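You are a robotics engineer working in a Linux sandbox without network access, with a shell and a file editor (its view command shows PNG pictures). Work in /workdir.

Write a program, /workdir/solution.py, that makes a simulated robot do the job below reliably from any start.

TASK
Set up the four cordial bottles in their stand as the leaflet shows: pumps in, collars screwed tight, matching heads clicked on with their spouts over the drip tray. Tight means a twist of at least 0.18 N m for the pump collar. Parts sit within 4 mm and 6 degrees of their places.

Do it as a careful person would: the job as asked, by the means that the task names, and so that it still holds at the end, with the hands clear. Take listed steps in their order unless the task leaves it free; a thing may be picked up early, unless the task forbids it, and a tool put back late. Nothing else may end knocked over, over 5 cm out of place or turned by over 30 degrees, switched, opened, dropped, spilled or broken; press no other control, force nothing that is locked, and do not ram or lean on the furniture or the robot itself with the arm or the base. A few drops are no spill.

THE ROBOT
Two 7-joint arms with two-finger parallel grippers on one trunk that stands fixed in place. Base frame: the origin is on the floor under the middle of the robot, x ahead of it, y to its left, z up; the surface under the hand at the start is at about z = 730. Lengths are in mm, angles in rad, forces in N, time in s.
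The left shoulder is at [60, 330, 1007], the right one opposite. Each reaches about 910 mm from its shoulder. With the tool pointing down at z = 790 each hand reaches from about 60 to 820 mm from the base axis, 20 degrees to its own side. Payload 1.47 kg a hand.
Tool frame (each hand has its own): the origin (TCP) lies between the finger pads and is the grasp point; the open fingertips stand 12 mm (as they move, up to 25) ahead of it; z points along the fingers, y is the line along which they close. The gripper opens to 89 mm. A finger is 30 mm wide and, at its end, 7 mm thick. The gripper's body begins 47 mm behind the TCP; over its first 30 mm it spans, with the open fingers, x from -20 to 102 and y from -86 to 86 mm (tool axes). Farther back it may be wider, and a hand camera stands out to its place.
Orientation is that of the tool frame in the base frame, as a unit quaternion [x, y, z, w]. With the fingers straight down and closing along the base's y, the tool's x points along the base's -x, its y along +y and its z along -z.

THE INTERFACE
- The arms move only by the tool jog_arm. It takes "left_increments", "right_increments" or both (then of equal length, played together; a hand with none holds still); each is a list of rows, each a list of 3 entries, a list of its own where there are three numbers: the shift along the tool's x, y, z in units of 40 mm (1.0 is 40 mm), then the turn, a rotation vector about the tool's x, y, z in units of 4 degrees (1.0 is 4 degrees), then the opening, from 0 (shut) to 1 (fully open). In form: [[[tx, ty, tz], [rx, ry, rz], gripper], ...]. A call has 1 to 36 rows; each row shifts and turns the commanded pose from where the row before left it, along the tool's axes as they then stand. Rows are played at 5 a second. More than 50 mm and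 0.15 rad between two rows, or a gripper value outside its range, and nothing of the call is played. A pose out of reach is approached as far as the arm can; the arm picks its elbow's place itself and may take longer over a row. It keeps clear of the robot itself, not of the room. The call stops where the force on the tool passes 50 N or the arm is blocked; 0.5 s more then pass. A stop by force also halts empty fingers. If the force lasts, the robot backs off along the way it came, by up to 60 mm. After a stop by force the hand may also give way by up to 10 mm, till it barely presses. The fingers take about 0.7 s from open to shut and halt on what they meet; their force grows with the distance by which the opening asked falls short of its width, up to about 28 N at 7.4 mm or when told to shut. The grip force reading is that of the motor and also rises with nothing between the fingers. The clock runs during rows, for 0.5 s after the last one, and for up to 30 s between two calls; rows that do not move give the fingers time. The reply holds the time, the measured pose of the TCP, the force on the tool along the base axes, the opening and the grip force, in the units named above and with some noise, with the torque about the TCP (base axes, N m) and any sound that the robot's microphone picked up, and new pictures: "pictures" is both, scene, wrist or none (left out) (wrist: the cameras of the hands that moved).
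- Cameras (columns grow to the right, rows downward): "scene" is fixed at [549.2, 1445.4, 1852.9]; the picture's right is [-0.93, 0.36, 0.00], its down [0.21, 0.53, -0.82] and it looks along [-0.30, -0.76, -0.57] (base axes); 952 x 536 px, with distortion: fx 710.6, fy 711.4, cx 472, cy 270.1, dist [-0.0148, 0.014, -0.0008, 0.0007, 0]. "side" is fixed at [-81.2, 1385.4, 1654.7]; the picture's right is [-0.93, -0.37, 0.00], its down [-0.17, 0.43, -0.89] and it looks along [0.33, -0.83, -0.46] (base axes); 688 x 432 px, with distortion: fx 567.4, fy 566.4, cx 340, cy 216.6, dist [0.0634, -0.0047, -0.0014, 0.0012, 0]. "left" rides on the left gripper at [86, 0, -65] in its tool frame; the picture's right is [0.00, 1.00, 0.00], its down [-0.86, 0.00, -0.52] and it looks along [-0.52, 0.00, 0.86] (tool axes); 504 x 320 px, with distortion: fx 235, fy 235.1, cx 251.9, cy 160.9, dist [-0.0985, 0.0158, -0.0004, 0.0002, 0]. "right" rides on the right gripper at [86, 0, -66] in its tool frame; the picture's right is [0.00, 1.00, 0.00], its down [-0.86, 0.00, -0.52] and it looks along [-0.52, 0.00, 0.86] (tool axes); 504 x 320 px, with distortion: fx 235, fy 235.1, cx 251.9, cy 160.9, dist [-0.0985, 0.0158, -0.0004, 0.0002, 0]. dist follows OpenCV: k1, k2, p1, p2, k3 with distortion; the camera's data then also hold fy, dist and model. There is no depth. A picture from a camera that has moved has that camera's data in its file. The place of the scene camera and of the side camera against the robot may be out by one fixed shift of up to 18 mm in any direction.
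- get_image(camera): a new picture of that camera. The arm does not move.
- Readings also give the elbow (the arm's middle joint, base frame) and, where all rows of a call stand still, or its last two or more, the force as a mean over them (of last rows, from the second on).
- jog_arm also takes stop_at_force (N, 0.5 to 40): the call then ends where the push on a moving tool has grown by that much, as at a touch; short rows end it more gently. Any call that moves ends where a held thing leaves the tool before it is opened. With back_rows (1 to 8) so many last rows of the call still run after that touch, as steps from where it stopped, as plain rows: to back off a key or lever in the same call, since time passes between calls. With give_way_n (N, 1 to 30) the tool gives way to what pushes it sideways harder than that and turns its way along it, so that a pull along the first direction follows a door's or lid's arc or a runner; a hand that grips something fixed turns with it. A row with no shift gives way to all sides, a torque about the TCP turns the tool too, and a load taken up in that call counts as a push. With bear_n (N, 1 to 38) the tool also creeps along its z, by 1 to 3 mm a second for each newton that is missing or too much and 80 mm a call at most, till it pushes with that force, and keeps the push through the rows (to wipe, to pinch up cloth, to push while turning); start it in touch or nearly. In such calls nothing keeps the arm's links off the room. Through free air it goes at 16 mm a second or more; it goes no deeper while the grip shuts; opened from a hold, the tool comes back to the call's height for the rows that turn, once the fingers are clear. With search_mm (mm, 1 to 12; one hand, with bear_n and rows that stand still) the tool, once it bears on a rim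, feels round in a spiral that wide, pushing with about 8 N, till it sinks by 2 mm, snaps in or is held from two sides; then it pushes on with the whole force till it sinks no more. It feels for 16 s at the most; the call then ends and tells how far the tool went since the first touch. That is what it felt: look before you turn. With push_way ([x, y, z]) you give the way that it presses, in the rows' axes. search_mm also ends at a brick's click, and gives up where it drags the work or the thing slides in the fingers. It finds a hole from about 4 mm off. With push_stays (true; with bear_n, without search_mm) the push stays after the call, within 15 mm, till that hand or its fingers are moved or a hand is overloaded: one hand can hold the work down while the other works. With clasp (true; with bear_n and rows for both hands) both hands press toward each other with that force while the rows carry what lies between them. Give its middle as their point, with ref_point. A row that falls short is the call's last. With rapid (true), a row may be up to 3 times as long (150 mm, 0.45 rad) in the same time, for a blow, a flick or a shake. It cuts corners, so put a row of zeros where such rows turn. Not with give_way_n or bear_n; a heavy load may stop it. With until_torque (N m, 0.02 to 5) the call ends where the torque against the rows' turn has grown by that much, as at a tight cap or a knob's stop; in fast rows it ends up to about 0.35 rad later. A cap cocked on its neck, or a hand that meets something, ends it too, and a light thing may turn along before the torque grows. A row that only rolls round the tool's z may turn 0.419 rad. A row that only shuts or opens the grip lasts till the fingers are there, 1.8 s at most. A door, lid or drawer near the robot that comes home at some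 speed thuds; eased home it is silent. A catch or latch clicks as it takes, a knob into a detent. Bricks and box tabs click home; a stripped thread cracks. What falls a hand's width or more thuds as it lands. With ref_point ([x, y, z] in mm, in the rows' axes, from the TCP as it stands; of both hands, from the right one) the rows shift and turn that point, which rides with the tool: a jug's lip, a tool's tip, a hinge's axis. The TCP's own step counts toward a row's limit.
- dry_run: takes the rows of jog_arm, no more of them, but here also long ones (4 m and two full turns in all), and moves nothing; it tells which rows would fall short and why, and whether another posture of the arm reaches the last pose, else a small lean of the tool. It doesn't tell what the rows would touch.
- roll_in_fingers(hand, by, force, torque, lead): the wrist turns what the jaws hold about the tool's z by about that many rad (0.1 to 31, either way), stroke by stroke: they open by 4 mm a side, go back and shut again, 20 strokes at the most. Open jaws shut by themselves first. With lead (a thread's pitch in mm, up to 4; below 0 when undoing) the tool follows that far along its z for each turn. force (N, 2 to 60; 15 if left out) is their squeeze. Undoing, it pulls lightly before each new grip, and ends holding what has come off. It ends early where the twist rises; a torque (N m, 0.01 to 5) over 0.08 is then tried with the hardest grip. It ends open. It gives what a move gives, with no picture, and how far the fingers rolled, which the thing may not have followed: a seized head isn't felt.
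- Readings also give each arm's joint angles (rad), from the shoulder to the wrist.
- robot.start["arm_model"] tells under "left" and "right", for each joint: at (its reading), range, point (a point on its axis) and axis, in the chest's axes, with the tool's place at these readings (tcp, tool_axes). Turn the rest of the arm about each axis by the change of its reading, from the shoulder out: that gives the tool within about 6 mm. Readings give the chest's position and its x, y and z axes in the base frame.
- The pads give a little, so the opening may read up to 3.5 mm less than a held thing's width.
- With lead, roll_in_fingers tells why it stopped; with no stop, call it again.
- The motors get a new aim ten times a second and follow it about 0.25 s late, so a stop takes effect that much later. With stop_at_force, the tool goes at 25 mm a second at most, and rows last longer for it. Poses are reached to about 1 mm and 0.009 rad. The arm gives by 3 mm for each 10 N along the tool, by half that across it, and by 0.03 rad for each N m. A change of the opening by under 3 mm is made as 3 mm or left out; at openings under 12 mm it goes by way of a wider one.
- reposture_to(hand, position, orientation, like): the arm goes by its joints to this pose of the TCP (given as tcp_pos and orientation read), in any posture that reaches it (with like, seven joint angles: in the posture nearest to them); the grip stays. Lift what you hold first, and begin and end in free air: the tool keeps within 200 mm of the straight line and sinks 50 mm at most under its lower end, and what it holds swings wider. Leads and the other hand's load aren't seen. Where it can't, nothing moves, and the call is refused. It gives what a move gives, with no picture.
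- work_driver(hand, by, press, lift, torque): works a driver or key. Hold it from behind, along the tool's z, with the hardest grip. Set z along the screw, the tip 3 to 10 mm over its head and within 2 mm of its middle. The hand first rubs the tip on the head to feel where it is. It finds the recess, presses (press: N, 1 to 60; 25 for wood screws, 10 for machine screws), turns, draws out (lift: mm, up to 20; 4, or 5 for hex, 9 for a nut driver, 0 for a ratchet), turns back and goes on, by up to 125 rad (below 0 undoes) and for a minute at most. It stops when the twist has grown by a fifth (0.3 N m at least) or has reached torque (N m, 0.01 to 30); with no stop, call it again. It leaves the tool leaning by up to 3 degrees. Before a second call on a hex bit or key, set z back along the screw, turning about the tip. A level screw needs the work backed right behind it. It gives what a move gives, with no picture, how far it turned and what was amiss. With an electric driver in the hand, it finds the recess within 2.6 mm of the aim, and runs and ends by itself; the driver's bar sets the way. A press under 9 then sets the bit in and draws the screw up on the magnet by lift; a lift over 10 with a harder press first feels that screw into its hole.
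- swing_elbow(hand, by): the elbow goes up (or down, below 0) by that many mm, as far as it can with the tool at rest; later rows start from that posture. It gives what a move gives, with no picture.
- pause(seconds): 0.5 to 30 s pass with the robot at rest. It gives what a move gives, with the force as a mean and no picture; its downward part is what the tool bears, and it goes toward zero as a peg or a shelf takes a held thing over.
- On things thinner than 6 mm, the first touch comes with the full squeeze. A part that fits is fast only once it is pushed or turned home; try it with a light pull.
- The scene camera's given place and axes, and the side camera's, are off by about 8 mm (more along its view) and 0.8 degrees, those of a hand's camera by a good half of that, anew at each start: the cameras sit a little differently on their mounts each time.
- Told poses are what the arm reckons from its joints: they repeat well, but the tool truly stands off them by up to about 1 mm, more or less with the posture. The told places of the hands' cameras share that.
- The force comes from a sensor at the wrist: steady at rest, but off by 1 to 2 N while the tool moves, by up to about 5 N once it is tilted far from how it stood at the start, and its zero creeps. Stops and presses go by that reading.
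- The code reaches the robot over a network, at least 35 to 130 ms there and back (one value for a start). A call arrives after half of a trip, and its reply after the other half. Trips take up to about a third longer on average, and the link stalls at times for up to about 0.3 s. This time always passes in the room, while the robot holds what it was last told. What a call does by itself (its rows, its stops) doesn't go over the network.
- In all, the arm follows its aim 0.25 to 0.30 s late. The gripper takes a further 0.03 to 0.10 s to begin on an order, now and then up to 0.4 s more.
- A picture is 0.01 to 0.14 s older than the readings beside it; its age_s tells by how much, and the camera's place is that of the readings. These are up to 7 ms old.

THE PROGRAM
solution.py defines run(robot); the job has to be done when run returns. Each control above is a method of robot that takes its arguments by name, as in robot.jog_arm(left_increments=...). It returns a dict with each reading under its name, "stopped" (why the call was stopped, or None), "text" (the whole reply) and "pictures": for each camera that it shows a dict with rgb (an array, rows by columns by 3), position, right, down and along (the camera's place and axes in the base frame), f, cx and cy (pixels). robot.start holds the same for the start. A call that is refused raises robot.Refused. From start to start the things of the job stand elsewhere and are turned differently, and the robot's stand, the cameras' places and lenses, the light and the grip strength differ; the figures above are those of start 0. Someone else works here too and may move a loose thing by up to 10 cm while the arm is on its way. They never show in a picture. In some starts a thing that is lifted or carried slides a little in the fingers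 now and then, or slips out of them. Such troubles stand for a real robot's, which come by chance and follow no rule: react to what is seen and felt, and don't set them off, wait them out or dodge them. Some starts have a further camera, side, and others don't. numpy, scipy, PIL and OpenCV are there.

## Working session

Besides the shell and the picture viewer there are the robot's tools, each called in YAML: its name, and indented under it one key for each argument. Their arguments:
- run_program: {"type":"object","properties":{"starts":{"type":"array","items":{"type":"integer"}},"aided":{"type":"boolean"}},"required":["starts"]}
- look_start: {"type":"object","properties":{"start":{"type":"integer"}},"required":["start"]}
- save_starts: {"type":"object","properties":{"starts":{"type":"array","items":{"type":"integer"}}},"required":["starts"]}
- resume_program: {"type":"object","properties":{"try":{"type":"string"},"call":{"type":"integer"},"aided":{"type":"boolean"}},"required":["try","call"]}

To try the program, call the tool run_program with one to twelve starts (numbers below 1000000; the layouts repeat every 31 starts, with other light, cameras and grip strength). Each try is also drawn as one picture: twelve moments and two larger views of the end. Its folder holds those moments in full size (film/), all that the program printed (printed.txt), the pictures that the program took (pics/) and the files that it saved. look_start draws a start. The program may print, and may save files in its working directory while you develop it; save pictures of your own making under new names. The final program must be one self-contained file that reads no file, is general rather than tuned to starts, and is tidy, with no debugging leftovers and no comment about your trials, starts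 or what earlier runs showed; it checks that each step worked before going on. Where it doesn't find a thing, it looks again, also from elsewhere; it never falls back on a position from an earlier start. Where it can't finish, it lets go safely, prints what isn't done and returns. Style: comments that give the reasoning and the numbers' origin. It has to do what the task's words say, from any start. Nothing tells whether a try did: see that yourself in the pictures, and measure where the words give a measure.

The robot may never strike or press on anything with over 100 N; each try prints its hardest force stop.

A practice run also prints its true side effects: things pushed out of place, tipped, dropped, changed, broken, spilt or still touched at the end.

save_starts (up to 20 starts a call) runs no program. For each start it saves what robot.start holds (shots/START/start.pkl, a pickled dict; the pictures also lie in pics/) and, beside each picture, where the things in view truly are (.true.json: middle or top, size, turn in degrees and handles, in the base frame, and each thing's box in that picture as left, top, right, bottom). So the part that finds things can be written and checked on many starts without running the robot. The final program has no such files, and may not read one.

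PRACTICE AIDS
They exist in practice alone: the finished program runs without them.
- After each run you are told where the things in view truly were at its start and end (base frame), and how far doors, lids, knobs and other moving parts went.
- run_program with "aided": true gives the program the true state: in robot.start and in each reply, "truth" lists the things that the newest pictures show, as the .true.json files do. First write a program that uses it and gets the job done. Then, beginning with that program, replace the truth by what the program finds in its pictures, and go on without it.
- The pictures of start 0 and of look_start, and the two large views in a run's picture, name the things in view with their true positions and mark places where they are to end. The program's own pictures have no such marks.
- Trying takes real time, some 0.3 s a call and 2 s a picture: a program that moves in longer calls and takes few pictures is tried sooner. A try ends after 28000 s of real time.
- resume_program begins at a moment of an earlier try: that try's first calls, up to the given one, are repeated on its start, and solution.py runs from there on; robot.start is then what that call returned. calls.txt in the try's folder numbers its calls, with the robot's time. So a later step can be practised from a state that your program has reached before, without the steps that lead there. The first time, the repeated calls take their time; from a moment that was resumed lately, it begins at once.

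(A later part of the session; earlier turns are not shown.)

```bash
cd /workdir && sed -n 1,330p src/p3_arm.py
```

```text
# ---------------------------------------------------------------- the arms

OPEN, EMPTY = 89.0, 3.0     # the full opening, and less than the thinnest part's width
TOUCH = 6                   # N; the reading is off by up to 2 while the arm moves
STRIDE = 20                 # the longest row, which makes 100 mm a second


class Mishap(Exception):
    """A step did not go as expected. After a new look round it can be tried again."""


class Refusal(Mishap):
    """The robot would not make a move."""


def unsteady(joints):
    """From 0 to 1. With the wrist straight, two of its joints turn about one line and the arm can sway."""
    return ramp(abs(joints[..., 5]), 0.35, 0.15)


class Arm:
    def __init__(self, robot, readings, side):
        self.robot, self.readings, self.side = robot, readings, side
        model = robot.start["arm_model"][side]
        chest = shift(*readings["chest position"])
        chest[:3, :3] = np.transpose(readings["chest axes"])
        self.zero, self.limits = np.array(model["at"]), np.array(model["range"])
        self.pivots = apply(chest, np.array(model["point"]))
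        self.axes = model["axis"] / norm(model["axis"])[:, None] @ chest[:3, :3].T
        self.tool = chest @ shift(*model["tcp"])
        self.tool[:3, :3] @= Rotation.from_matrix(np.transpose(model["tool_axes"])).as_matrix()
        self.opening = OPEN                 # as last asked for
        self.load = self.grasp = None       # the held thing, and how it was taken
        self.hold = None                    # its pose in the tool frame
        self.mount = self.gain = None       # the camera's pose there, and its white balance

    @property
    def pose(self):
        pose = shift(*self.read("tcp_pos"))
        pose[:3, :3] = Rotation.from_quat(self.read("orientation")).as_matrix()
        return pose

    @property
    def width(self):
        return float(self.read("gripper_width"))

    def read(self, name):
        return np.array(self.readings[f"{self.side}_{name}"])

    def call(self, control, **arguments):
        try:
            reply = getattr(self.robot, control)(**arguments)
        except self.robot.Refused as refusal:
            raise Refusal(f"the {self.side} arm refused a move: {refusal}") from refusal
        self.readings.update(reply)
        if self.load and (self.width < EMPTY or "left the tool" in (reply["stopped"] or "")):
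            lost, self.load.pose, self.load = self.load.name, None, None
            raise Mishap(f"the {lost} has slipped out of the fingers")
        if self.load:
            self.load.pose = self.pose @ self.hold
        return reply

    def play(self, poses, **options):
        """One row for the step from each of the poses to the next."""
        steps = [to_step(inv(a) @ b) for a, b in itertools.pairwise(poses)]
        rows = [[(step[:3] / 40).tolist(), (np.degrees(step[3:]) / 4).tolist(), self.opening / OPEN]
                for step in steps]
        return self.call("jog_arm", **{f"{self.side}_increments": rows}, **options)

    def jog(self, pose, pace=0.1, **options):
        """A straight line, turning by `pace` rad a row at most. It is reckoned from the measured
        pose, so a move that goes on the way the last one went also takes out the joints' slack."""
        move = to_step(inv(self.pose) @ pose)
        count = int(max(norm(move[:3]) / STRIDE, norm(move[3:]) / pace)) + 1
        return self.play([from_step(share * move) for share in np.linspace(0, 1, count + 1)], **options)

    def carry(self, joints):
        """Go the way of a swing at a fraction of its speed, since a part that slips out keeps that speed."""
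        def way(count):
            return self.forward(np.linspace(self.read("joint angles"), joints, count + 1))[0]

        paces = [to_step(inv(a @ point) @ b @ point).reshape(2, 3) / ((STRIDE,), (0.12,))
                 for a, b in itertools.pairwise(way(10)) for point in (self.hold, np.eye(4))]
        poses = way(int(10 * norm(paces).max()) + 1)
        for first in range(0, len(poses) - 1, 36):
            if reason := self.play(poses[first:first + 37])["stopped"]:
                raise Mishap(f"the {self.side} arm was stopped on its way: {reason}")

    def grip(self, opening):
        self.opening = min(float(opening), OPEN)
        self.jog(self.pose)

    def swing(self, pose, joints, splits=3):
        """Go by the joints. Where the robot refuses a swing, its two halves are
        tried, and at the last a short piece is jogged."""
        try:
            reply = self.call("reposture_to", hand=self.side, position=pose[:3, 3].tolist(),
                              orientation=Rotation.from_matrix(pose[:3, :3]).as_quat().tolist(),
                              like=joints.tolist()) if splits >= 0 else self.jog(pose)
        except Refusal:
            if splits < 0:
                raise
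            middle = (self.read("joint angles") + joints) / 2
            self.swing(self.forward(middle[None])[0][0], middle, splits - 1)
            return self.swing(pose, joints, splits - 1)
        if reply["stopped"]:
            raise Mishap(f"the {self.side} arm was stopped on its way: {reply['stopped']}")

    def snapshot(self):
        """A picture, and the hand as it stood then."""
        return self.jog(self.pose, pictures="wrist")["pictures"][self.side], self.hand()

    def hand(self):
        return Thing("hand", hand_shape(round(self.width)), pose=self.pose)

    def forward(self, joints):
        """For rows of joint angles the tool's pose, and each joint's point and axis."""
        pose, pivots, axes = np.tile(np.eye(4), (len(joints), 1, 1)), [], []
        for angle, pivot, axis in zip((joints - self.zero).T[..., None, None], self.pivots, self.axes):
            pivots.append(apply(pose, pivot[None])[:, 0])
            axes.append(pose[:, :3, :3] @ axis)
            twist = np.zeros((4, 4))
            twist[:3] = np.c_[np.cross(np.eye(3), axis), np.cross(pivot, axis)]
            pose = pose @ (np.eye(4) + np.sin(angle) * twist + (1 - np.cos(angle)) * (twist @ twist))
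        return pose @ self.tool, np.stack(pivots, 1), np.stack(axes, 1)

    def forearm(self, joints):
        """The middles of balls of radius 55 that hold the arm from the elbow to the hand. It bulges
        outward along the axes of the elbow and the wrist; the right arm is the left one's mirror image."""
        tool, pivots, axes = self.forward(joints)
        axes = axes if self.side == "left" else -axes
        elbow = np.array([(0, 0), (45, 0)]) @ axes[:, 3:5]
        wrist = np.array([(0, 0), (0, 42), (40, 45), (80, 42),
                          (120, 22), (160, 0), (205, 0), (250, 10)]) @ axes[:, 4:6]
        return np.hstack([pivots[:, 3:4] + elbow, pivots[:, 5:6] + wrist, pivots[:, 6:],
                          apply(tool, np.array([(0, 0, -200), (0, 0, -245)]))])

    def solve(self, poses, margin=1.0):
        """Joint angles for the poses, and which are in reach with a margin for corrections.
        The third joint stays at zero: that keeps the elbow high and away from the trunk."""
        poses = np.array(poses)
        joints = np.tile([0, 0.1, 0, 1.5, 0, 1.2, 0.0], (len(poses), 1))
        wanted = poses[:, :3, 3] - 200 * poses[:, :3, 2] - self.pivots[0]
        now = self.forward(joints[:1])[0][0, :3, 3] - self.pivots[0]
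        joints[:, 0] = (np.arctan2(wanted[:, 1], wanted[:, 0]) - np.arctan2(now[1], now[0])) * self.axes[0, 2]
        free = [0, 1, 3, 4, 5]
        for _ in range(16):
            tool, pivots, axes = self.forward(joints)
            slope = np.dstack([np.cross(axes, tool[:, None, :3, 3] - pivots) / 300,
                               np.cross(axes, tool[:, None, :3, 2])])[:, free]
            miss = np.hstack([(poses - tool)[:, :3, 3] / 300, (poses - tool)[:, :3, 2]])
            step = np.linalg.solve(slope @ np.swapaxes(slope, 1, 2) + 1e-3 * np.eye(5), slope @ miss[..., None])
            joints[:, free] += np.clip(step[..., 0], -0.3, 0.3)
        joints[:, 6] = np.arctan2((np.cross(tool[:, :3, 0], poses[:, :3, 0]) * axes[:, 6]).sum(1),
                                  (tool[:, :3, 0] * poses[:, :3, 0]).sum(1))
        stretch = norm(pivots[:, 5] - pivots[:, 0])
        slack = norm(pivots[:, 3] - pivots[:, 0]) + norm(pivots[:, 5] - pivots[:, 3]) - stretch
        spare = np.minimum(joints - self.limits[:, 0], self.limits[:, 1] - joints).min(1)
        # Neither at a joint's end, nor stretched out straight, nor folded against the robot.
        return joints, (norm(miss) < 1e-3) & (spare > 0.15 * margin) & (slack > 8 * margin) \
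            & (stretch > 215 + 15 * margin) & (pivots[:, 5, 0] > 170 + 20 * margin)


# ---------------------------------------------------------------- the scene

COLOURS = ("teal", "green", "red", "yellow")    # the leaflet's order: mint, lime, cherry, lemon
# Things agree with their pictures by 0.35 to 0.7, in glare or shadow by 0.25. The best
# look-alike on the whole table stays under 0.25, the best at a given place under 0.15.
SEEN, FAINT, THERE = 0.28, 0.22, 0.19


def tool_at(x, y, z, yaw, lean=0.0):
    """A tool pose; with a lean above zero the fingers point away from the camera's side."""
    return shift(x, y, z) @ turn("z", yaw) @ turn("y", -lean) @ DOWN


# Poses above everything on the table that show all of it in reach, from three sides.
LOOKOUTS = {"left": [(400, 120, 1080, 0, -10), (500, 230, 1070, 270), (480, 200, 1080, 90),
                     (400, 420, 1090, 345, -10)],
            "right": [(480, -130, 1060, 270), (480, -180, 1060, 90), (480, -450, 1050, 90),
                      (540, -330, 1050, 30, -10), (400, -420, 1070, 15, -12)]}


class Scene:
    """What is known of the table, and moving and looking about in it."""

    def __init__(self, robot):
        readings = dict(robot.start)
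        self.arms = [Arm(robot, readings, side) for side in ("left", "right")]
        self.stand, self.rack = Thing("stand", STAND, "brown"), Thing("pump rack", RACK, "edge")
        self.bottles = {c: Thing(f"{c} bottle", BOTTLE, c) for c in COLOURS}
        self.pumps = [Thing("pump", PUMP, "white") for _ in COLOURS]
        self.collars = [Thing("collar", COLLAR, "black") for _ in COLOURS]
        self.heads = {c: Thing(f"{c} head", HEAD, c) for c in COLOURS}
        self.leaflet = Thing("leaflet", LEAFLET, "white")
        self.things = [self.stand, self.rack, self.leaflet,
                       *self.bottles.values(), *self.pumps, *self.heads.values(), *self.collars]

    def other_arm(self, arm):
        return self.arms[arm is self.arms[0]]

    def holder(self, thing):
        return next((arm for arm in self.arms if arm.load is thing), None)

    def known(self, *but):
        return [thing for thing in self.things if thing.pose is not None and thing not in but]

    def riders(self, thing):
        return [rider for rider in self.known() if rider.base is thing]

    def move(self, thing, pose):
        """Note a thing's new pose; what sits on it goes along."""
        for rider in self.riders(thing):
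            rider.pose = pose @ inv(thing.pose) @ rider.pose
        thing.pose = pose

    # ---- keeping clear

    def obstacles(self, arm):
        return self.known(arm.load) + [self.other_arm(arm).hand()]

    @staticmethod
    def gaps(points, obstacles, far=40.0):
        """For each row of points, its least distance to the obstacles, up to `far`."""
        flat = points.reshape(-1, 3)
        least, low, high = np.full(len(flat), far), flat.min(0) - far, flat.max(0) + far
        for thing in obstacles:
            corners = apply(thing.pose, thing.shape.points)
            if (corners.min(0) < high).all() and (corners.max(0) > low).all():
                local = apply(inv(thing.pose), flat)
                near = ((local > thing.shape.low - far) & (local < thing.shape.high + far)).all(1)
                least[near] = np.minimum(least[near], thing.shape.gap(local[near]))
        return least.reshape(points.shape[:-1]).min(-1)

    def clearance(self, arm, joints, width, obstacles, floor=MAT):
        """The room round the hand and the forearm in these postures. The floor's height is known well,
        so the fingertips may come closer to it. Far to the side of the things there may be a wall."""
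        hand, forearm = apply(arm.forward(joints)[0], hand_shape(round(width)).skin), arm.forearm(joints)
        sides = [-350, 350] + [thing.middle[1] for thing in self.known()]
        return np.min([self.gaps(hand, obstacles), 4 * (hand[..., 2].min(1) - floor - 2),
                       self.gaps(forearm, obstacles, 95.0) - 55, forearm[..., 2].min(1) - MAT - 55,
                       forearm[..., 1].min(1) - min(sides) + 150, max(sides) + 150 - forearm[..., 1].max(1)], 0)

    def room(self, arm, joints):
        """The room round the arm as it is now, and round its load."""
        obstacles = self.obstacles(arm)
        room = self.clearance(arm, joints, arm.width, obstacles)
        if arm.load:
            load = apply(arm.forward(joints)[0] @ arm.hold, arm.load.shape.skin)
            room = np.min([room, self.gaps(load, obstacles), load[..., 2].min(1) - MAT], 0)
        return room

    @staticmethod
    def hidden(point, eyes, obstacles):
        return np.max([thing.nearness(point, eyes, 3) for thing in obstacles], 0) > 1

    def peril(self, points):
        """How bad it would be to lose a load with these points. It tumbles about as far as it falls or is tall.
        The table's edge is some 290 before the rack, and from the rack on a hand finds little room."""
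        height, inside = points[..., 2].min(-1) - TABLE, points[..., 0].mean(-1) - self.rack.pose[0, 3] + 290
        tumble = np.maximum(height, 1.2 * np.ptp(points[..., 2], axis=-1)).clip(80, 180)
        return ramp(height, 70, 200) + 6 * ramp(inside / tumble, 1, -0.3) + 2 * ramp(inside, 200, 290)

    def route(self, arm, target, cramped):
        """Postures to swing through, if any. Swings keep a berth, except near the two ends. An empty
        hand keeps high, above things that may have been moved; a load is kept low and over the table."""
        poses, berth = [target], 22 if arm.load and not cramped else 15
        if arm.load:
            climb = arm.load.at(target @ arm.hold).lowest - arm.load.lowest
            poses += [shift(*share * (arm.pose - target)[:2, 3]) @ shift(x, 0, z) @ target
                      for share in (0.1, 0.4, 0.7) for x in (-110, 0, 110) for z in (0, 12 - climb)]
        for end in (arm.pose, target):
            inward = (arm.pivots[0] - end[:3, 3]) * (1, 1, 0)
            poses += [raised(raised(end, back, inward / norm(inward)), rise) for back in (0, 60, 130)
                      for rise in np.unique(np.clip(1100 - end[2, 3], 0, (60, 100, 130, 170, 220)))]
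            if cramped:
                poses += [raised(end, far, -end[:3, 2]) for far in (30, 80)]
                poses += [shift(*aside) @ end for far, rise in ((30, 30), (70, 10), (70, 70))
                          for aside in ring(far, rise)[::4]]
        joints, reached = arm.solve(poses, 0.3)
        if not reached[0]:
            raise Mishap(f"a pose is out of the {arm.side} arm's reach")
        nodes = np.vstack([arm.read("joint angles"), joints[reached]])
        load = apply(arm.hold, arm.load.shape.points[::20]) if arm.load else np.zeros((0, 3))
        marks = np.vstack([load, hand_shape(round(arm.width)).points[::40]])

        def trail(a, b, count):
            return apply(arm.forward(np.linspace(nodes[a], nodes[b], count))[0], marks)

        def cost(a, b):
            points = trail(a, b, 9)
            steps = np.diff(points, axis=0)
            if arm.load:
                risk, run = self.peril(points[:, :len(load)]), steps[:, :len(load)]
            else:
                risk, run = ramp(points[..., 2].min(1), 930, 860), steps[..., :2]
            return 40 + 30 * abs(nodes[a] - nodes[b]).max() + norm(steps).mean(1).sum() \
                + 1.5 * norm(run).mean(1) @ (risk[1:] + risk[:-1])

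        def free(a, b):
            length = norm(np.diff(trail(a, b, 9), axis=0)).max(1).sum()
            gone = np.linspace(0, length, int(length / 12) + 3)
            needed = np.minimum(berth, np.minimum(spare[a] + 0.1 * gone, spare[b] + 0.1 * gone[::-1]))
            return (self.room(arm, np.linspace(nodes[a], nodes[b], len(gone))) > needed).all()

        spare = np.r_[np.minimum(self.room(arm, nodes[:2]) - 3, 6), np.full(len(nodes), 7 if cramped else berth)]
        queue, closed = [(0.0, [0])], set()
        while queue:
            spent, path = heapq.heappop(queue)
            if path[-1] in closed or len(path) > 1 and not free(*path[-2:]):
                continue
            if path[-1] == 1:
                return list(nodes[path])
            closed.add(path[-1])
            for node in set(range(len(nodes))) - closed:
                heapq.heappush(queue, (spent + cost(path[-1], node), path + [node]))
        return []

    def travel(self, arm, target):
        """On a wide swing the robot may choose another posture than the one that was checked.
        So the swings are cut short, and the way is planned anew if that happens all the same."""
        for _ in range(4):
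            path = self.route(arm, target, False) or self.route(arm, target, True)
            if not path:
                break
            steps = np.vstack([np.linspace(a, b, int(abs(a - b)[1:6].max() / 0.8) + 2)[1:]
                               for a, b in itertools.pairwise(path)])
            for pose, joints in zip([*arm.forward(steps)[0][:-1], target], steps):
```

```bash
cd /workdir && sed -n 330,600p src/p3_arm.py
```

```text
            for pose, joints in zip([*arm.forward(steps)[0][:-1], target], steps):
                if arm.load:
                    arm.carry(joints)       # the swing then only puts the elbow right
                arm.swing(pose, joints)
                if pose is target:
                    return
                if abs(arm.read("joint angles") - joints).max() > 0.5:
                    break
        arm.jog(raised(arm.pose, 30), stop_at_force=TOUCH)      # higher up it may find one next time
        raise Mishap(f"the {arm.side} arm has no free way")

    def park(self, arm):
        """Wait at the last lookout, on the arm's own side."""
        home = tool_at(*LOOKOUTS[arm.side][-1])
        if norm(arm.pose[:3, 3] - home[:3, 3]) > 10:
            self.travel(arm, home)

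    # ---- looking

    def view(self, arm, pressed=False):
        """A new view. What the hand holds is checked in it, and then masked out."""
        picture, hand = arm.snapshot()
        view = View(picture, hand.pose @ arm.mount, [hand], arm.gain)
        if arm.load:
            self.check_hold(arm, view, pressed)
            view = View(picture, view.pose, [hand, arm.load], arm.gain)
        return view

    def check_hold(self, arm, view, pressed):
        """Between flat pads a part mostly stays as it is. It may also slide, mostly down or out, and
        swivel, above all once `pressed` on something. The less likely the change, the clearer the
        picture has to be. Level edges count as much as upright ones, since only they show a slide."""
        part, (ahead, across, out) = arm.load, arm.pose[:3, :3].T
        frame, others = part.pose @ arm.grasp.frame, self.obstacles(arm)
        cases = [(doubt, (1, 0.2, 0, 0, 0, 0.02), pose)
                 for doubt, pose in zip((0, 0.05), (part.pose, *spun(part, [view], 40)))]
        slides = [(0, far * way) for far in np.arange(3, 8 + part.radius / 3, 2.5)
                  for way in [out] + [across[2] * across - UP] * int(out[2] > -0.99)]
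        slides += [(0.006 * far, -far * out) for far in (3, 6, 9)]
        slides += [(0.01 * abs(far), far * ahead) for far in (3, -3, 6, -6)]
        cases += [(0.035 + doubt, (0.7, 0.2, 0.7, 0, 0, 0.02), shift(*by) @ part.pose) for doubt, by in slides]
        swivels = [(0.22, 0, angle) for angle in (-36, -24, -12, 12, 24, 36)]
        swivels += [(0.15, far, angle) for far in (0, -5) for angle in (0, -12, 12) if pressed]
        cases += [(doubt, (2, 0.2, 2, 0, 0.1, 0.1), raised(frame, far, out) @ turn("y", angle) @ inv(arm.grasp.frame))
                  for doubt, far, angle in swivels]
        best, score = part, 0.24
        for doubt, sigma, pose in cases:
            guess = fitted(part.at(pose), [view], frame, sigma, others, 4 * max(sigma[0], 1))
            edges = Edges(guess, view, others, 2)
            if len(ways := edges.normals ** 2):
                if (merit := np.mean(edges.match(np.eye(4), 0.8)[1] @ ways / (ways.sum(0) + 10)) - doubt) > score:
                    best, score = guess, merit
        dev_hold(arm, view, part, best, others)  #DEV
        part.pose, arm.hold = best.pose, inv(arm.pose) @ best.pose

    def look_at(self, arm, point, like, apart, pressed):
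        """A view of a point of the things `apart`, with the hand turned as nearly as it can be like
        the given pose. The stand may have been moved, so a small part stays above all that is in it."""
        turns = [shift(*-like[:3, 3]) @ like]
        turns += [tool_at(0, 0, 0, yaw, lean) for yaw in range(0, 360, 30) for lean in (0, -30)]
        options = list(itertools.product(turns, range(140, 400, 30)))
        poses = np.array([shift(*point) @ turned_by @ shift(*-(arm.mount @ (0, -0.2 * far, far, 1))[:3])
                          for turned_by, far in options])
        joints, reached = arm.solve(poses)
        eyes = (poses @ arm.mount)[:, :3, 3]
        cost = np.array([far + 100 * norm(to_step(inv(like) @ turned_by)[3:]) for turned_by, far in options])
        cost += 300 * (self.hidden(point, eyes, self.known(arm.load, *apart)) | (eyes[:, 2] < point[2] + 100))
        load = apply(poses @ arm.hold, arm.load.shape.points)
        below = [] if arm.load.shape is BOTTLE else self.riders(self.stand)
        floor = max([TABLE + POCKET_RIM + 24] + [2 * thing.middle[2] - thing.lowest + 3 for thing in below])
        cost += np.where(load[..., 2].min(1) < floor, 350, 50 * self.peril(load)) + 150 * unsteady(joints)
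        cost[~reached | (self.room(arm, joints) < 15)] = np.inf
        if cost.min() == np.inf:
            raise Mishap(f"the {arm.side} hand finds no place to look from")
        self.travel(arm, poses[cost.argmin()])
        return self.view(arm, pressed)

    def tour(self, arm):
        """Views from the arm's lookouts. The first tour also calibrates the camera,
        for which the fingers are shown at several openings."""
        shots, widths = [], []
        for lookout, opening in zip(LOOKOUTS[arm.side], (20, 50, OPEN, OPEN, OPEN)):
            self.travel(arm, tool_at(*lookout))
            if not arm.load:
                arm.grip(opening)
            picture, hand = arm.snapshot()
            shots.append((picture, [hand, arm.load.at(arm.load.pose)] if arm.load else [hand]))
            widths.append(arm.width)

        def views():
            return [View(picture, near[0].pose @ arm.mount, near, arm.gain) for picture, near in shots]

        if arm.mount is None:
            camera = shift(*picture["position"])
            camera[:3, :3] = Rotation.from_matrix(
                np.transpose([picture[axis] for axis in ("right", "down", "along")])).as_matrix()
            arm.mount = inv(hand.pose) @ camera
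            arm.gain = white_balance(views())
            arm.mount = calibrate([View(shot[0], arm.mount, [], arm.gain) for shot in shots], widths, arm.mount)
        return views()

    def look_further(self, views):
        """Views from four more places, chosen to show what the things have hidden of the table."""
        points = np.insert(GRID[15:160:6, 35:-40:6], 2, MAT + 10, -1).reshape(-1, 3)

        def shown(camera, points):      # in the picture, ahead of the fingers and not far off
            x, y, z = apply(inv(camera), points).T
            return (abs(x) < 0.9 * z) & (-0.6 * z < y) & (y < 0) & (z < 520) \
                & ~self.hidden(camera[:3, 3], points, self.known())

        count, more = np.sum([shown(view.pose, points) for view in views], 0), []
        points, count = points[count < 2], count[count < 2]
        for arm in self.arms:
            poses = np.array([tool_at(x, arm.pivots[0, 1] + y, 1040, yaw, -10) for x in (380, 520, 660)
                              for y in (-200, 0, 200) for yaw in range(0, 360, 60)])
            joints, reached = arm.solve(poses)
            poses = poses[reached & (self.room(arm, joints) > 30)]
            shows = np.array([shown(pose @ arm.mount, points) for pose in poses])
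            for _ in range(min(len(poses), 2)):
                best = np.argmax(shows @ 0.3 ** count * np.random.uniform(0.5, 1, len(poses)))  # anew each time
                count += shows[best]
                self.travel(arm, poses[best])
                more.append(self.view(arm))
            self.park(arm)
        return more

    def survey(self):
        """Look over the whole table, check each thing's place and search for the missing."""
        first = self.stand.pose is None
        self.park(self.arms[1])
        tours = {arm: self.tour(arm) for arm in self.arms}
        views = sum(tours.values(), [])
        for things in [self.things[:2], self.things[:2], self.things] if first else []:
            self.take_stock(things, views)
            for arm, tour in tours.items() if self.known(self.leaflet) else ():
                arm.mount = true_up(tour, self.known(self.leaflet), arm.mount)
        self.take_stock(self.things, views)
        if len(self.known()) < len(self.things):
            views += self.look_further(views)
            self.take_stock(self.things, views, FAINT)      # a close look comes before any grasp
        return views

    def take_stock(self, things, views, least=SEEN):
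        self.check_places(things, views)
        for thing in things:
            if thing.pose is None:
                self.find(thing, views, least)

    def check_places(self, things, views):
        """A part that a grasp has failed on may lie otherwise than it seems, and is sought afresh."""
        for thing in things:
            if thing.pose is None or thing.base is self.stand or self.holder(thing):
                continue
            if len(RESTS[thing.shape]) == 1:
                if not (self.refit(thing, views, close=False) or self.find(thing, views)) and thing is self.stand:
                    raise Mishap("the stand is not to be seen")
            elif thing.failed or not self.refit(thing, views, close=False):
                thing.pose = thing.base = None

    def appraise(self, thing, start, views, close):
        """Fit a thing and what sits on it, from the pose `start` on; gives (agreement, pose).
        Close views come from one side only, so they must be clear to change how a part lies."""
        riders = self.riders(thing)
        others = self.known(thing, *riders, *(arm.load for arm in self.arms))

        def group(pose):
            return [thing.at(pose)] + [rider.at(pose @ inv(thing.pose) @ rider.pose) for rider in riders]

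        def slid(sigma, reach, pose=start):
            sights = [(view, group(pose)) for view in views]
            return fit(sights, shift(*thing.at(pose).middle), sigma, others, reach) @ pose

        def judged(measure, pose):
            moved = group(pose)
            return measure(moved, views, others + moved)

        if thing.base:      # it has a mm or two of play
            cases = [(doubt, slid((1.5, 1.5, 0, 0, 0, 0.03), 4, pose))
                     for doubt, pose in zip((0, 0.06), (start, *spun(thing, views)))]
        elif len(RESTS[thing.shape]) == 1:      # a wide search can slip along a thing whose ends don't show
            cases = [(doubt, slid((10, 10, 0, 0, 0, 0.1), reach)) for doubt, reach in ((0, 2), (0.02, 8), (0.06, 20))]
        else:               # close up, glare can bleach out a colour
            cases = [(doubt, slid((15, 15, 0, 0, 0, 0.3), reach)) for doubt, reach in ((0, 8), (0.03, 2)) if close]
            settled = settle(thing.at(start), views, others)
            cases.append((0.1, settled.pose))
            if start is thing.pose and thing.lay is not None:       # it may lean on something, just as it did
                cases.append((0.12, start))
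            if start is thing.pose and max(judged(matched, pose) for _, pose in cases) < 0.5:
                # A shadow may have drawn the fit aside, so it is also begun from all round.
                cases += [(0.14, settle(thing.at(shift(*aside) @ start), views, others, 8 if close else 2).pose)
                          for aside in ring(5, 0)[::5]]
            level, tipped = levelled(settled)
            if tipped > 1:
                cases += [(0.12, slid((15, 15, 0, 0, 0, 0.3), 8, raised(level.pose, z - level.lowest)))
                          for z in (TABLE, MAT)]
            if thing.shape is COLLAR:       # a mat's edge tips it by 20 degrees at most
                cases = [(doubt + 0.12 * (levelled(thing.at(pose))[1] > 22), pose) for doubt, pose in cases]
        _, pose = max(cases, key=lambda case: len(cases) > 1 and judged(matched, case[1]) - case[0])
        if close: dev_fit("refit", thing, thing.at(pose), judged(agreement, pose), views, others)  #DEV
        # From afar, the edge of a mat or of the tray can pass for a lying pump.
        return judged(agreement, pose) - 0.1 * (thing.shape is PUMP and not thing.base and not close), pose

    def refit(self, thing, views, close=True):
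        """Correct a thing's pose, if the views bear out that it is about there."""
        score, pose = self.appraise(thing, thing.pose, views, close)
        if close and thing.shape is COLLAR and not thing.base and wrong_end(thing.at(pose), views):
            score, pose = self.appraise(thing, pose @ shift(z=COLLAR.high[2]) @ turn("y", 180), views, close)
        if there := score > (THERE if close else SEEN):
            self.move(thing, pose)
        return there

    def find(self, thing, views, least=SEEN):
        """Search the rack, then the table and, for what may have fallen, the stand."""
        riders = self.riders(thing)
        others = self.known(thing, *riders)
        twins = [other.middle for other in others if other.shape is thing.shape]
        leaflet = [other for other in others if other is self.leaflet]

        def new(middle):        # neither a twin that is known already, nor a piece of the leaflet
            return all(norm(middle - twin) > 22 for twin in twins) and self.gaps(middle[None], leaflet) > 8

        def best(found):
            return max(((score, pose) for score, pose in found if new(thing.at(pose).middle)),
                       key=lambda item: item[0], default=(0, shift()))

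        score, pose = best([])
        if thing.shape is PUMP and self.rack.pose is not None:
            slots = [thing.at(self.rack.pose @ shift(x, 0, 8)) for x in SLOT_X]
            if (found := best((agreement(slot, views, others), slot.pose) for slot in slots))[0] > SEEN:
                (score, pose), thing.base = found, self.rack
        wanted, starts = 4 if thing.shape is COLLAR else 1, []
        handled = thing.lay is not None or len(thing.failed) > 1 and len(RESTS[thing.shape]) > 1
        for lifts in ([0], [TRAY - 3, POCKET_RIM - 3]) if len(RESTS[thing.shape]) > 1 else ([0],):
            if score <= SEEN:
                more = [start for lift in lifts for start in search(thing, riders, views, others, wanted, lift)]
                if thing.shape is COLLAR and handled and lifts[0]:      # dark on the tray's dark slots
                    more += [self.stand.pose @ shift(x, y, TRAY) for x in range(-130, 131, 20) for y in (-32, -48)]
                score, pose = best([(score, pose)] + [self.appraise(thing, start, views, False) for start in more])
                starts += more
        if handled and not thing.base:      # then it may lie any way up
            starts += [self.stand.pose @ shift(x, y, z - CORE[thing.shape]) for x in range(-140, 141, 35)
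                       for y, z in ((-40, TRAY + 12), (POCKET_Y, 150))]
            merit, guess = best([tumbled(thing, [pose] + starts, views, others)])
            log('TUMBLED', thing.name, 'plain %.2f tumbled %.2f' % (score, merit), ps(pose), ps(guess))  #DEV
            # With that much freedom, look-alikes reach 0.4. A collar's outline hardly shows its
            # tilt, so that is only believed where something props it up.
            if merit > max(score + {PUMP: 0.14, COLLAR: 0.12}.get(thing.shape, 0.04), 0.42):
                found = thing.at(guess)
                if levelled(found)[1] < 7:
                    score, pose = merit, settle(found, views, others, 2).pose
                elif thing.shape is not COLLAR or self.gaps(apply(guess, COLLAR.skin), others) < 8:
                    score, pose = merit, guess
        if score > least:
            self.move(thing, pose)
        return score > least
```

```bash
cd /workdir && cat src/p4_hands.py
```

```text
# ---------------------------------------------------------------- grasping

# The tool's pose in the part's frame; `frame` has y across the pads and z along the band that they take.
Grasp = collections.namedtuple("Grasp", "cost width pose frame by_foot rough")
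# The tool's pose on a part, and the direction that it comes from and leaves in.
Stance = collections.namedtuple("Stance", "cost arm grasp tool way", defaults=[None] * 4)
NO_STANCE = Stance(np.inf)

# Bands that the pads can take: frame, width, lower and upper end, turns of the hand.
# Parts that lie the wrong way up are taken by the foot, which leaves their top to the other hand.
# Bands across a part's axis give a rough hold, which only serves to lift it out of a corner.
FOOT, ACROSS = turn("y", 180), turn("x", 90)
BANDS = {BOTTLE: [(shift(), 52, 85, 114, [0]), (shift(), 52, 62, 91, [0]), (FOOT, 52, -55, -26, [0]),
                  (FOOT, 64.5, -55, -26, [30, 45, 60]), (FOOT, 59, -55, -26, [15, 75])],    # by its corners
         PUMP: [(shift(), 15, 127, 142, [0]), (FOOT, 16.6, -116, -106, [0]),
                (FOOT, 6.4, -72, -68, [0]), (FOOT, 6.4, -47, -43, [0])],                    # by its tube
         COLLAR: [(shift(), 35.6, 5, 19, [0]), (FOOT, 35.6, -8, 0, [0]),
                  (shift(z=9.5) @ ACROSS, 19, -6, 6, [0])],                                 # by its ends
         HEAD: [(shift(), 25.6, 11, 25, range(10, 360, 20)), (FOOT, 21.5, -7, 0, range(0, 360, 15)),
                *((shift(z=12.5) @ side, 25, -3, 5, [0, 180]) for side in (ACROSS, inv(ACROSS))),
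                (shift(z=18.8) @ ACROSS, 5.7, 26, 38, range(0, 360, 30))],                  # by its spout
         STAND: [(shift(y=POCKET_Y), 16, 40, 56, [90, 270]),        # the wall between two pockets, or an end
                 *((shift(x, POCKET_Y), 79, 30, 56, [0, 180]) for x in (-130, 130))],
         RACK: [(shift(), 30, 112, 130, [0])]}
ALIKE = {BOTTLE: 90, PUMP: 20, COLLAR: 15, HEAD: 360, STAND: 360, RACK: 180}    # turns that change nothing
DEPTH = {BOTTLE: 40, PUMP: 122, COLLAR: 48, HEAD: 11}       # from first overlap to the seat
GAPE = 16           # how much wider than a part the fingers open
HOVER = 65          # how far from a part a hand stops to look
RAKE = 50           # how far a part is drawn out of a corner: half the hand's width
BACK_OFF = collections.defaultdict(lambda: 40, {BOTTLE: 90})    # a bottle's top is up to 80 above the fingertips


def mat_of(rack):
    """The rack's pose, turned so that its mat lies toward -y. The two are one piece;
    the mat is 280 wide and reaches 260 toward the robot."""
    return rack @ turn("z", 180 * (rack[0, 1] < 0))


def cheapest(stances):
    return min(stances, key=lambda stance: stance.cost, default=NO_STANCE)


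@functools.lru_cache(None)
def grasps(shape):
    """Ways to hold a shape, plainest first. The hand may lean about the line that it closes
    along, or stand back or aside; the pads' lowest corner never passes the band's lower end."""
    found = []
    for rank, (origin, width, low, high, spins) in enumerate(BANDS[shape]):
        by_foot, rough, half = origin is FOOT, abs(origin[2, 2]) < 0.5, (high - low) / 2
        leans = range(-90, 91 if by_foot or rough else 31, 15)
        offsets = [(0, 0), (5, 0), (2, -9), (2, 9)] if rough else [(0, 0)] if by_foot else [(0, 0), (3, 0), (6, 0)]
        for spin, lean, (back, aside) in itertools.product(spins, leans, offsets):
            sine, cosine = np.sin(np.radians(lean)), np.cos(np.radians(lean))
            x = (14.6 - half) * sine        # a pad is 29.2 wide and ends 1.4 short of the tip
            height = low + max(half, half * cosine + (14.6 - abs(x)) * abs(sine))
            frame = origin @ shift(z=height) @ turn("z", spin)
            pose = frame @ tool_at(0, 0, 0, 0, lean) @ shift(aside - x, 0, 1.4 + half - back - tip_of(width))
            cost = max(lean / 3, -lean / 5) + 1.5 * back + abs(aside) / 2 + 6 * rank
            cost += 80 if rough else (shape is HEAD) * (spin % 180 - 90) ** 2 / 150
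            in_pockets = shape is STAND and rank == 0       # which its model leaves out
            if in_pockets or hand_shape(round(width + 4)).gap(apply(inv(pose), shape.skin)).min() > 1:
                found.append(Grasp(cost, width, pose, frame, by_foot, rough))
    return sorted(found, key=lambda grasp: grasp.cost)


@functools.lru_cache(None)
def rakes():
    """Poses of the shut hand, upright or tilted any way, with the edge that leads along x at the origin."""
    poses = []
    for tilt, yaw in itertools.product((0, 20, 40, 60), range(0, 360, 90)):
        for toward in range(0, 360, 45) if tilt else [0]:
            pose = turn("zyz", (-toward, tilt, toward)) @ tool_at(0, 0, 0, yaw)
            x, y, z = apply(pose, hand_shape(0).points).T
            low = z < z.min() + 4
            poses.append(shift(-x[low].max(), -y[low].mean(), -z.min()) @ pose)
    return np.array(poses)


class Hands(Scene):
    """Taking things, and bringing them into a hold that suits the place they go to."""

    def __init__(self, robot):
        super().__init__(robot)
        self.spots = []     # where parts have stood level, so that another can be set there

    def stance(self, arm, grasp, part, pose, rise=HOVER, slanted=False, obstacles=None):
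        """The best way to have the hand on a part at that pose, with a straight way of
        `rise` to it: from above or, if it may be `slanted`, along the fingers."""
        if obstacles is None:
            obstacles = self.known(part)
        tools = [pose @ turn("z", spin) @ grasp.pose for spin in range(0, 360, ALIKE[part.shape])]
        options = [(tool, UP) for tool in tools if tool[2, 2] < 0.1]
        options += [(tool, -tool[:3, 2]) for tool in tools if slanted and -0.99 < tool[2, 2] < 0.1]
        if not options:
            return NO_STANCE
        poses = np.array([[raised(tool, h, way) for h in np.linspace(0, rise, 5)] for tool, way in options])
        joints, reached = arm.solve(poses.reshape(-1, 4, 4))
        joints = joints.reshape(-1, 5, 7)
        usable = np.flatnonzero(reached.reshape(-1, 5).all(1) & (np.ptp(joints[..., 6], axis=1) < 1))
        room, opening = np.full(len(options), 12.0), min(grasp.width + GAPE, OPEN)
        floor = np.clip(part.at(pose).lowest, TABLE - 3 if tilt_of(pose) > 60 else MAT, TABLE + TRAY)
        for level in range(5):
            if len(usable):
                room[usable] = np.minimum(
                    room[usable], self.clearance(arm, joints[usable, level], opening, obstacles, floor))
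                usable = usable[room[usable] > 2.5]
        top = part.at(pose).middle + 0.4 * part.shape.high[2] * max(pose[2, 2], 0) * UP
        cost = (12 - room) ** 2 / 6 + 0.3 * abs(joints[:, 0, 6]) + 12 * unsteady(joints).max(1) \
            + 10 * self.hidden(top, (poses[:, 3] @ arm.mount)[:, :3, 3], obstacles)
        for tool in part.failed:
            cost += 8 * ramp(norm((poses[:, 0] - tool) @ (40, 0, -40, 1)), 40, 0)
        return cheapest(Stance(cost[i], arm, grasp, *options[i]) for i in usable)

    def placing(self, arm, grasp, part, goal):
        if grasp.by_foot or grasp.rough:
            return NO_STANCE
        return self.stance(arm, grasp, part, goal, DEPTH[part.shape] + 25)

    def plan(self, part, pose, goal=None, detours=True, limit=np.inf):
        """How to take a part at that pose so that it gets to the goal most simply: straight
        there, or else by way of the table or of the other hand."""
        best = Stance(limit)
        seated = pose[2, 3] > MAT + 4 and tilt_of(pose) < 10
        rise = max(HOVER, seated * (DEPTH.get(part.shape, 0) + 15))
        for grasp, arm in itertools.product(grasps(part.shape), self.arms):
            if grasp.cost + 60 * grasp.by_foot >= best.cost:
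                continue
            stance = self.stance(arm, grasp, part, pose, rise, not seated)
            cost = grasp.cost + stance.cost
            if goal is not None and cost < best.cost:
                detour = 60 if grasp.by_foot else 20 if grasp.rough or grasp.pose[2, 2] < -0.4 else np.inf
                cost += min(self.placing(arm, grasp, part, goal).cost, detour if detours else np.inf)
            if cost < best.cost:
                best = stance._replace(cost=cost)
        return best if best.arm else NO_STANCE

    def review(self, part, views):
        """Correct a loose part's pose from close views. It may have been moved between them, so
        the newest one that shows its place has to bear it out by itself as well. But glare can hide
        it close up: if a look round has found it again just where it was missed, it is there."""
        if part.base:
            self.refit(part.base, views)
        before, group, others = part.middle, [part] + self.riders(part), self.known(*(arm.load for arm in self.arms))
        newest = [view for view in views if len(outline(part, view, others)[0]) > 40][-1:] or views
        missed = not self.refit(part, views) or norm(part.middle - before) > 8 \
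            or agreement(group, newest, others) < agreement(group, views, others) / 2
        if missed and norm(part.missed_at - before) > 5:
            part.missed_at = before
            raise Mishap(f"the {part.name} is not where it was")

    def take(self, part, stance, review):
        """Close the fingers on a part, looking twice on the way. False if the part
        turns out to lie so differently that the grasp has to be chosen anew."""
        _, arm, grasp, tool, way = stance
        planned, views = part.pose, []
        on_part = inv(planned) @ tool
        part.failed.append(tool)
        arm.grip(grasp.width + GAPE)
        self.travel(arm, raised(tool, HOVER, way))
        for height in (28, 0):
            views.append(self.view(arm))
            review(part, views)
            aim = part.pose @ on_part
            if norm(to_step(inv(tool) @ aim) * (1, 1, 1, 70, 70, 40)) > 8:
                arm.jog(raised(tool, HOVER, way))
                return False
            arm.jog(raised(aim, height, way), stop_at_force=TOUCH)
            if norm((arm.pose - raised(aim, height, way))[:3, 3]) > 3.5:
                arm.jog(raised(tool, HOVER, way))
                raise Mishap(f"the fingers met something on their way to the {part.name}")
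        arm.grip(0)
        if abs(arm.width - grasp.width) > 3:
            arm.grip(0)         # the fingers start late now and then
        if abs(arm.width - grasp.width) > 3:
            arm.grip(max(arm.width, grasp.width) + GAPE)
            arm.jog(raised(aim, HOVER, way))
            raise Mishap(f"the fingers did not close on the {part.name}")
        # The pads have centred and squared the part; in the other ways it is as last seen.
        arm.hold = from_step(to_step(inv(arm.pose) @ aim) * (1, 0, 1, 0, 1, 0)) @ inv(grasp.pose)
        arm.load, arm.grasp, part.base = part, grasp, None
        part.failed.clear()
        return True

    @staticmethod
    def let_go(arm, way=UP):
        """Open and draw back till the fingers are clear of the part."""
        shape, arm.load = arm.load and arm.load.shape, None
        arm.grip(arm.grasp.width + GAPE)
        arm.jog(raised(arm.pose, BACK_OFF[shape], way))

    def slide(self, thing, goal):
        """Draw the stand, or the rack with its mat, a little way along the table."""
        for _ in range(3):
            around = self.known(thing, *self.riders(thing))
            stances = (self.stance(arm, grasp, thing, thing.pose) for grasp in grasps(thing.shape)
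                       for arm in self.arms if self.stance(arm, grasp, thing, goal, obstacles=around).arm)
            stance = cheapest(itertools.islice((stance for stance in stances if stance.arm), 4))
            if stance.arm:
                self.park(self.other_arm(stance.arm))
                if self.take(thing, stance, self.review):
                    stance.arm.load = None      # it is never lifted
                    stance.arm.jog(goal @ inv(thing.pose) @ stance.arm.pose, stop_at_force=20)
                    self.let_go(stance.arm)
                    self.move(thing, goal)
                    self.survey()
                    return

    def ways_out(self, part):
        """Free directions for a part, each with a cost for the room that a hand would lack after the move."""
        others, ways, gone = self.known(part), ring(1, 0), np.linspace(0, RAKE, 8)[:, None]
        paths = apply(part.pose, part.shape.skin) + gone[..., None, None] * ways[:, None]
        gaps = self.gaps(paths, others)
        free = (gaps > min(gaps[0, 0], 0) - 1 - 0.1 * gone).all(0)      # it may glance along a wall
        room = self.gaps(paths[-1, :, ::4, None] + np.outer((25, 60, 100), UP), others, 80.0).mean(1)
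        in_mat = apply(inv(mat_of(self.rack.pose) @ shift(0, -120, TABLE - MAT)), paths[-1])
        shoves_mat = (abs(in_mat) < (140, 140, MAT - TABLE - 1)).all(-1).any(-1)
        cost = 4 * self.peril(paths[-1]) + 2 * ways[:, 0] + (80 - room) / 3 + 20 * shoves_mat
        return [(cost[i], ways[i]) for i in np.argsort(cost) if free[i]]

    def stroke(self, part):
        """The best start for raking a part out, with the whole move as its way. The fingertips
        come down behind the part or, for lack of room, on its far shoulder or on its back."""
        others, floor, best = self.known(part), min(part.lowest, TABLE + TRAY) - 1, NO_STANCE
        # What share of the move is made, and how far the hand is raised and drawn back.
        stages = (0, 0, 0), (0, 25, 0), (0, 25, 40), (0.3, 0, 0), (0.65, 0, 0), (1, 0, 0), (1, 25, 40)
        length = part.shape.high[2]
        axis = apply(part.pose, np.outer(np.linspace(0, length, int(length / 40) + 3)[1:-1], UP))
        for (lack, way), point in itertools.product(self.ways_out(part)[::3], axis):
            top, back = (min(200 - 200 / part.nearness(point + 200 * out, point[None], 0)[0], 30)
                         for out in (UP, -way))
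            for (risk, behind, above), arm in itertools.product(
                    ((0, back + 4, -3), (5, 0.6 * back, top / 2), (12, -5, top - 3)), self.arms):
                # Chance has a say, so that a stroke that did nothing is not simply repeated.
                cost = lack + risk + norm(point - part.middle) / 15 + 12 * (1 + rakes()[:, 2, 2]) \
                    + 2 * abs(rakes()[:, 0, 0]) + np.random.uniform(0, 4)
                start = point - behind * way + max(above, floor + 3 - point[2]) * UP
                tools = shift(*start) @ turn("z", np.degrees(np.arctan2(way[1], way[0]))) @ rakes()
                move, usable = (max(behind, 0) + RAKE) * way, np.flatnonzero(cost < best.cost)
                for share, rise, off in stages:
                    if len(usable):
                        joints, reached = arm.solve(shift(*share * move + rise * UP) @ tools[usable] @ shift(z=-off))
                        usable = usable[reached & (self.clearance(arm, joints, 0, others, floor) > 2.5)]
                best = cheapest([best, *(Stance(cost[i], arm, None, tools[i], move) for i in usable)])
        return best

    def rake(self, part):
        """Draw a part that lies in a corner into the open with the shut fingertips, if that can be done."""
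        _, arm, _, tool, move = NO_STANCE if part.base else self.stroke(part)
        if arm:
            self.park(self.other_arm(arm))
            arm.grip(0)
            self.travel(arm, raised(tool, 25) @ shift(z=-40))
            if not arm.jog(raised(tool, 25), stop_at_force=TOUCH)["stopped"]:
                # In rows of 1 mm, so as not to flick it away. On its back they need a push of some 4 N.
                if arm.play([raised(tool, -z) for z in range(26)], stop_at_force=TOUCH / 2)["stopped"]:
                    arm.jog(raised(arm.pose, -1.5))
                weight = arm.read("force")
                for _ in range(7):      # a part that jams pushes the fingers up, which does not stop a level move
                    stopped = arm.jog(shift(*move / 7) @ arm.pose, stop_at_force=TOUCH + 4)["stopped"]
                    if stopped or norm(arm.read("force") - weight) > TOUCH + 4:
                        break
            arm.jog(raised(arm.pose, 25) @ shift(z=-40), stop_at_force=TOUCH + 4)
            part.lay, part.pose, part.failed = part.pose, None, []
            raise Mishap(f"the {part.name} had to be raked out")

    def pick(self, part, goal):
        for _ in range(4):
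            stance = self.plan(part, part.pose, goal)
            if not stance.arm:
                break
            arm = stance.arm
            self.park(self.other_arm(arm))
            if self.take(part, stance, self.review):
                part.lay, tool, width = part.pose, arm.pose, arm.width
                seated = part.pose[2, 3] > MAT + 4 and tilt_of(part.pose) < 10
                if abs(part.pose[2, :3]).max() > 0.999 and part.lowest < MAT + 2:
                    self.spots.append(np.r_[(part.pose @ (0, 0, part.shape.high[2] / 2, 1))[:2], part.lowest])
                if arm.jog(raised(arm.pose, max(HOVER, seated * (DEPTH[part.shape] + 15)), stance.way))["stopped"]:
                    raise Mishap(f"lifting the {part.name} failed")
                if abs(arm.width - width) > 1 and not seated:       # it hangs by an edge: back down with it
                    arm.jog(tool, stop_at_force=TOUCH / 2)
                    self.let_go(arm, stance.way)
                    raise Mishap(f"the {part.name} has slid in the fingers")
                self.view(arm)
                return
        raise Mishap(f"no hand can get at the {part.name}")

    def free_places(self, part, keep_free):
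        """Lists of poses that a part could be left at, the best list first: standing, which a pump
        does in the rack, then in another plain rest, then just as it lay."""
        mat = mat_of(self.rack.pose)
        spots = [(mat @ (x, y, 0, 1))[:3] for y in (-130, -80, -180) for x in (0, 50, -50, 100, -100)]
        spots += [spot for spot in self.spots if abs(apply(inv(mat), spot[None])[0, 0]) > 170]

        def free(poses, base=None):
            around = [*self.known(part, base), *keep_free]
            return [pose for pose in poses if self.gaps(apply(pose, part.shape.skin)[None], around) > 20]

        if part.shape is PUMP:
            yield free([self.rack.pose @ shift(x, 0, 8) for x in SLOT_X], self.rack)
        else:
            yield free([shift(*spot) @ turn("z", yaw_of(self.stand.pose) + yaw)
                        for spot in spots for yaw in range(0, ALIKE[part.shape], 45)])
        for ways in ([rest for rest, _ in RESTS[part.shape][1:]], [part.lay]):
            yield free([shift(*spot) @ turn("z", yaw) @ shift(*-lying.middle[:2], -lying.lowest) @ lying.pose
                        for spot in spots for lying in map(part.at, ways) for yaw in range(0, 360, 60)])
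        yield [part.lay]

    def set_down(self, arm, goal, keep_free=()):
        """Leave the held part on a free place, so that it can go to the goal from there."""
        part, best = arm.load, NO_STANCE
        rise = DEPTH[PUMP] + 25 if part.shape is PUMP else HOVER
        for rank, poses in enumerate(self.free_places(part, keep_free)):
            for pose in poses:
                if best.cost > 4 and (stance := self.stance(arm, arm.grasp, part, pose, rise)).cost < best.cost:
                    onward = min(self.plan(part, pose, goal, False, min(best.cost - stance.cost, 20)).cost, 50)
                    best = cheapest([best, stance._replace(cost=stance.cost + onward)])
            if best.arm:
                break
        else:
            raise Mishap(f"there is no place to set the {part.name} down")
        self.park(self.other_arm(arm))
        self.travel(arm, raised(best.tool, rise))
        self.view(arm)
        tool = best.tool @ inv(arm.grasp.pose) @ inv(arm.hold)
        arm.jog(raised(tool, rise - 20), stop_at_force=TOUCH)
        arm.jog(raised(tool, -8), stop_at_force=TOUCH / 2)
        early = arm.pose[2, 3] > tool[2, 3] + 15
        if early and not part.balked:       # if it does so again after a look round, it is held amiss
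            part.balked = True
            arm.jog(raised(tool, rise))
            raise Mishap(f"something is in the way of setting the {part.name} down")
        self.let_go(arm)
        part.pose, part.balked = None, False
        if early or rank:
            raise Mishap(f"the {part.name} may have toppled or rolled where it was set down")
        part.pose, part.base = best.tool @ inv(arm.grasp.pose), self.rack if part.shape is PUMP else None

    def hand_over(self, giver, goal):
        """Hold the part out level between the two arms, for the other hand to take its top."""
        part, taker, best, offer = giver.load, self.other_arm(giver), NO_STANCE, None
        toward = turn("x", -90 if giver.side == "right" else 90)
        poses = np.array([shift(x, 0, 1040) @ toward @ turn("z", roll) @ inv(giver.hold)
                          for x in (420, 500) for roll in range(0, 360, 30)])
        joints, reached = giver.solve(poses)
        reached &= giver.solve(poses @ shift(z=-BACK_OFF[part.shape]), 0.3)[1]
        opened = Thing("hand", hand_shape(round(giver.width + GAPE)))
        for tool in poses[reached & (self.room(giver, joints) > 15) & (unsteady(joints) < 1)]:
            obstacles = self.known(part) + [giver.hand().at(tool), opened.at(tool)]
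            for grasp in grasps(part.shape):
                if grasp.cost < min(best.cost, 10) and grasp.pose[2, 2] < -0.99:
                    stance = self.stance(taker, grasp, part, tool @ giver.hold, HOVER, True, obstacles)
                    if grasp.cost + stance.cost < best.cost:
                        best, offer = stance._replace(cost=grasp.cost + stance.cost), tool
        if not best.arm:
            raise Mishap(f"the hands cannot pass the {part.name}")

        def review(part, views):
            others = self.known(part) + [giver.hand()]
            seen = fitted(part, views, shift(*part.middle), [2] * 3 + [0.02] * 3, others)
            dev_fit("offer", part, seen, [agreement(seen, views, others)], views, others)  #DEV
            part.pose = seen.pose

        self.park(taker)
        self.travel(giver, offer)
        self.view(giver)
        if self.take(part, best._replace(way=-best.tool[:3, 2]), review):
            self.let_go(giver, -giver.pose[:3, 2])
            self.park(giver)
            self.view(taker)

    def fetch(self, part, goal):
        """Get a part into a hand that can set it at the goal, and give the stance for that."""
        for _ in range(8):
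            arm = self.holder(part)
            if arm is None:
                self.pick(part, goal)
            elif arm.grasp.by_foot:
                self.hand_over(arm, goal)
            else:
                stance = self.placing(arm, arm.grasp._replace(pose=inv(arm.hold)), part, goal)
                if stance.arm:
                    return stance
                self.set_down(arm, goal)
        raise Mishap(f"the {part.name} could not be got into a good hold")
```

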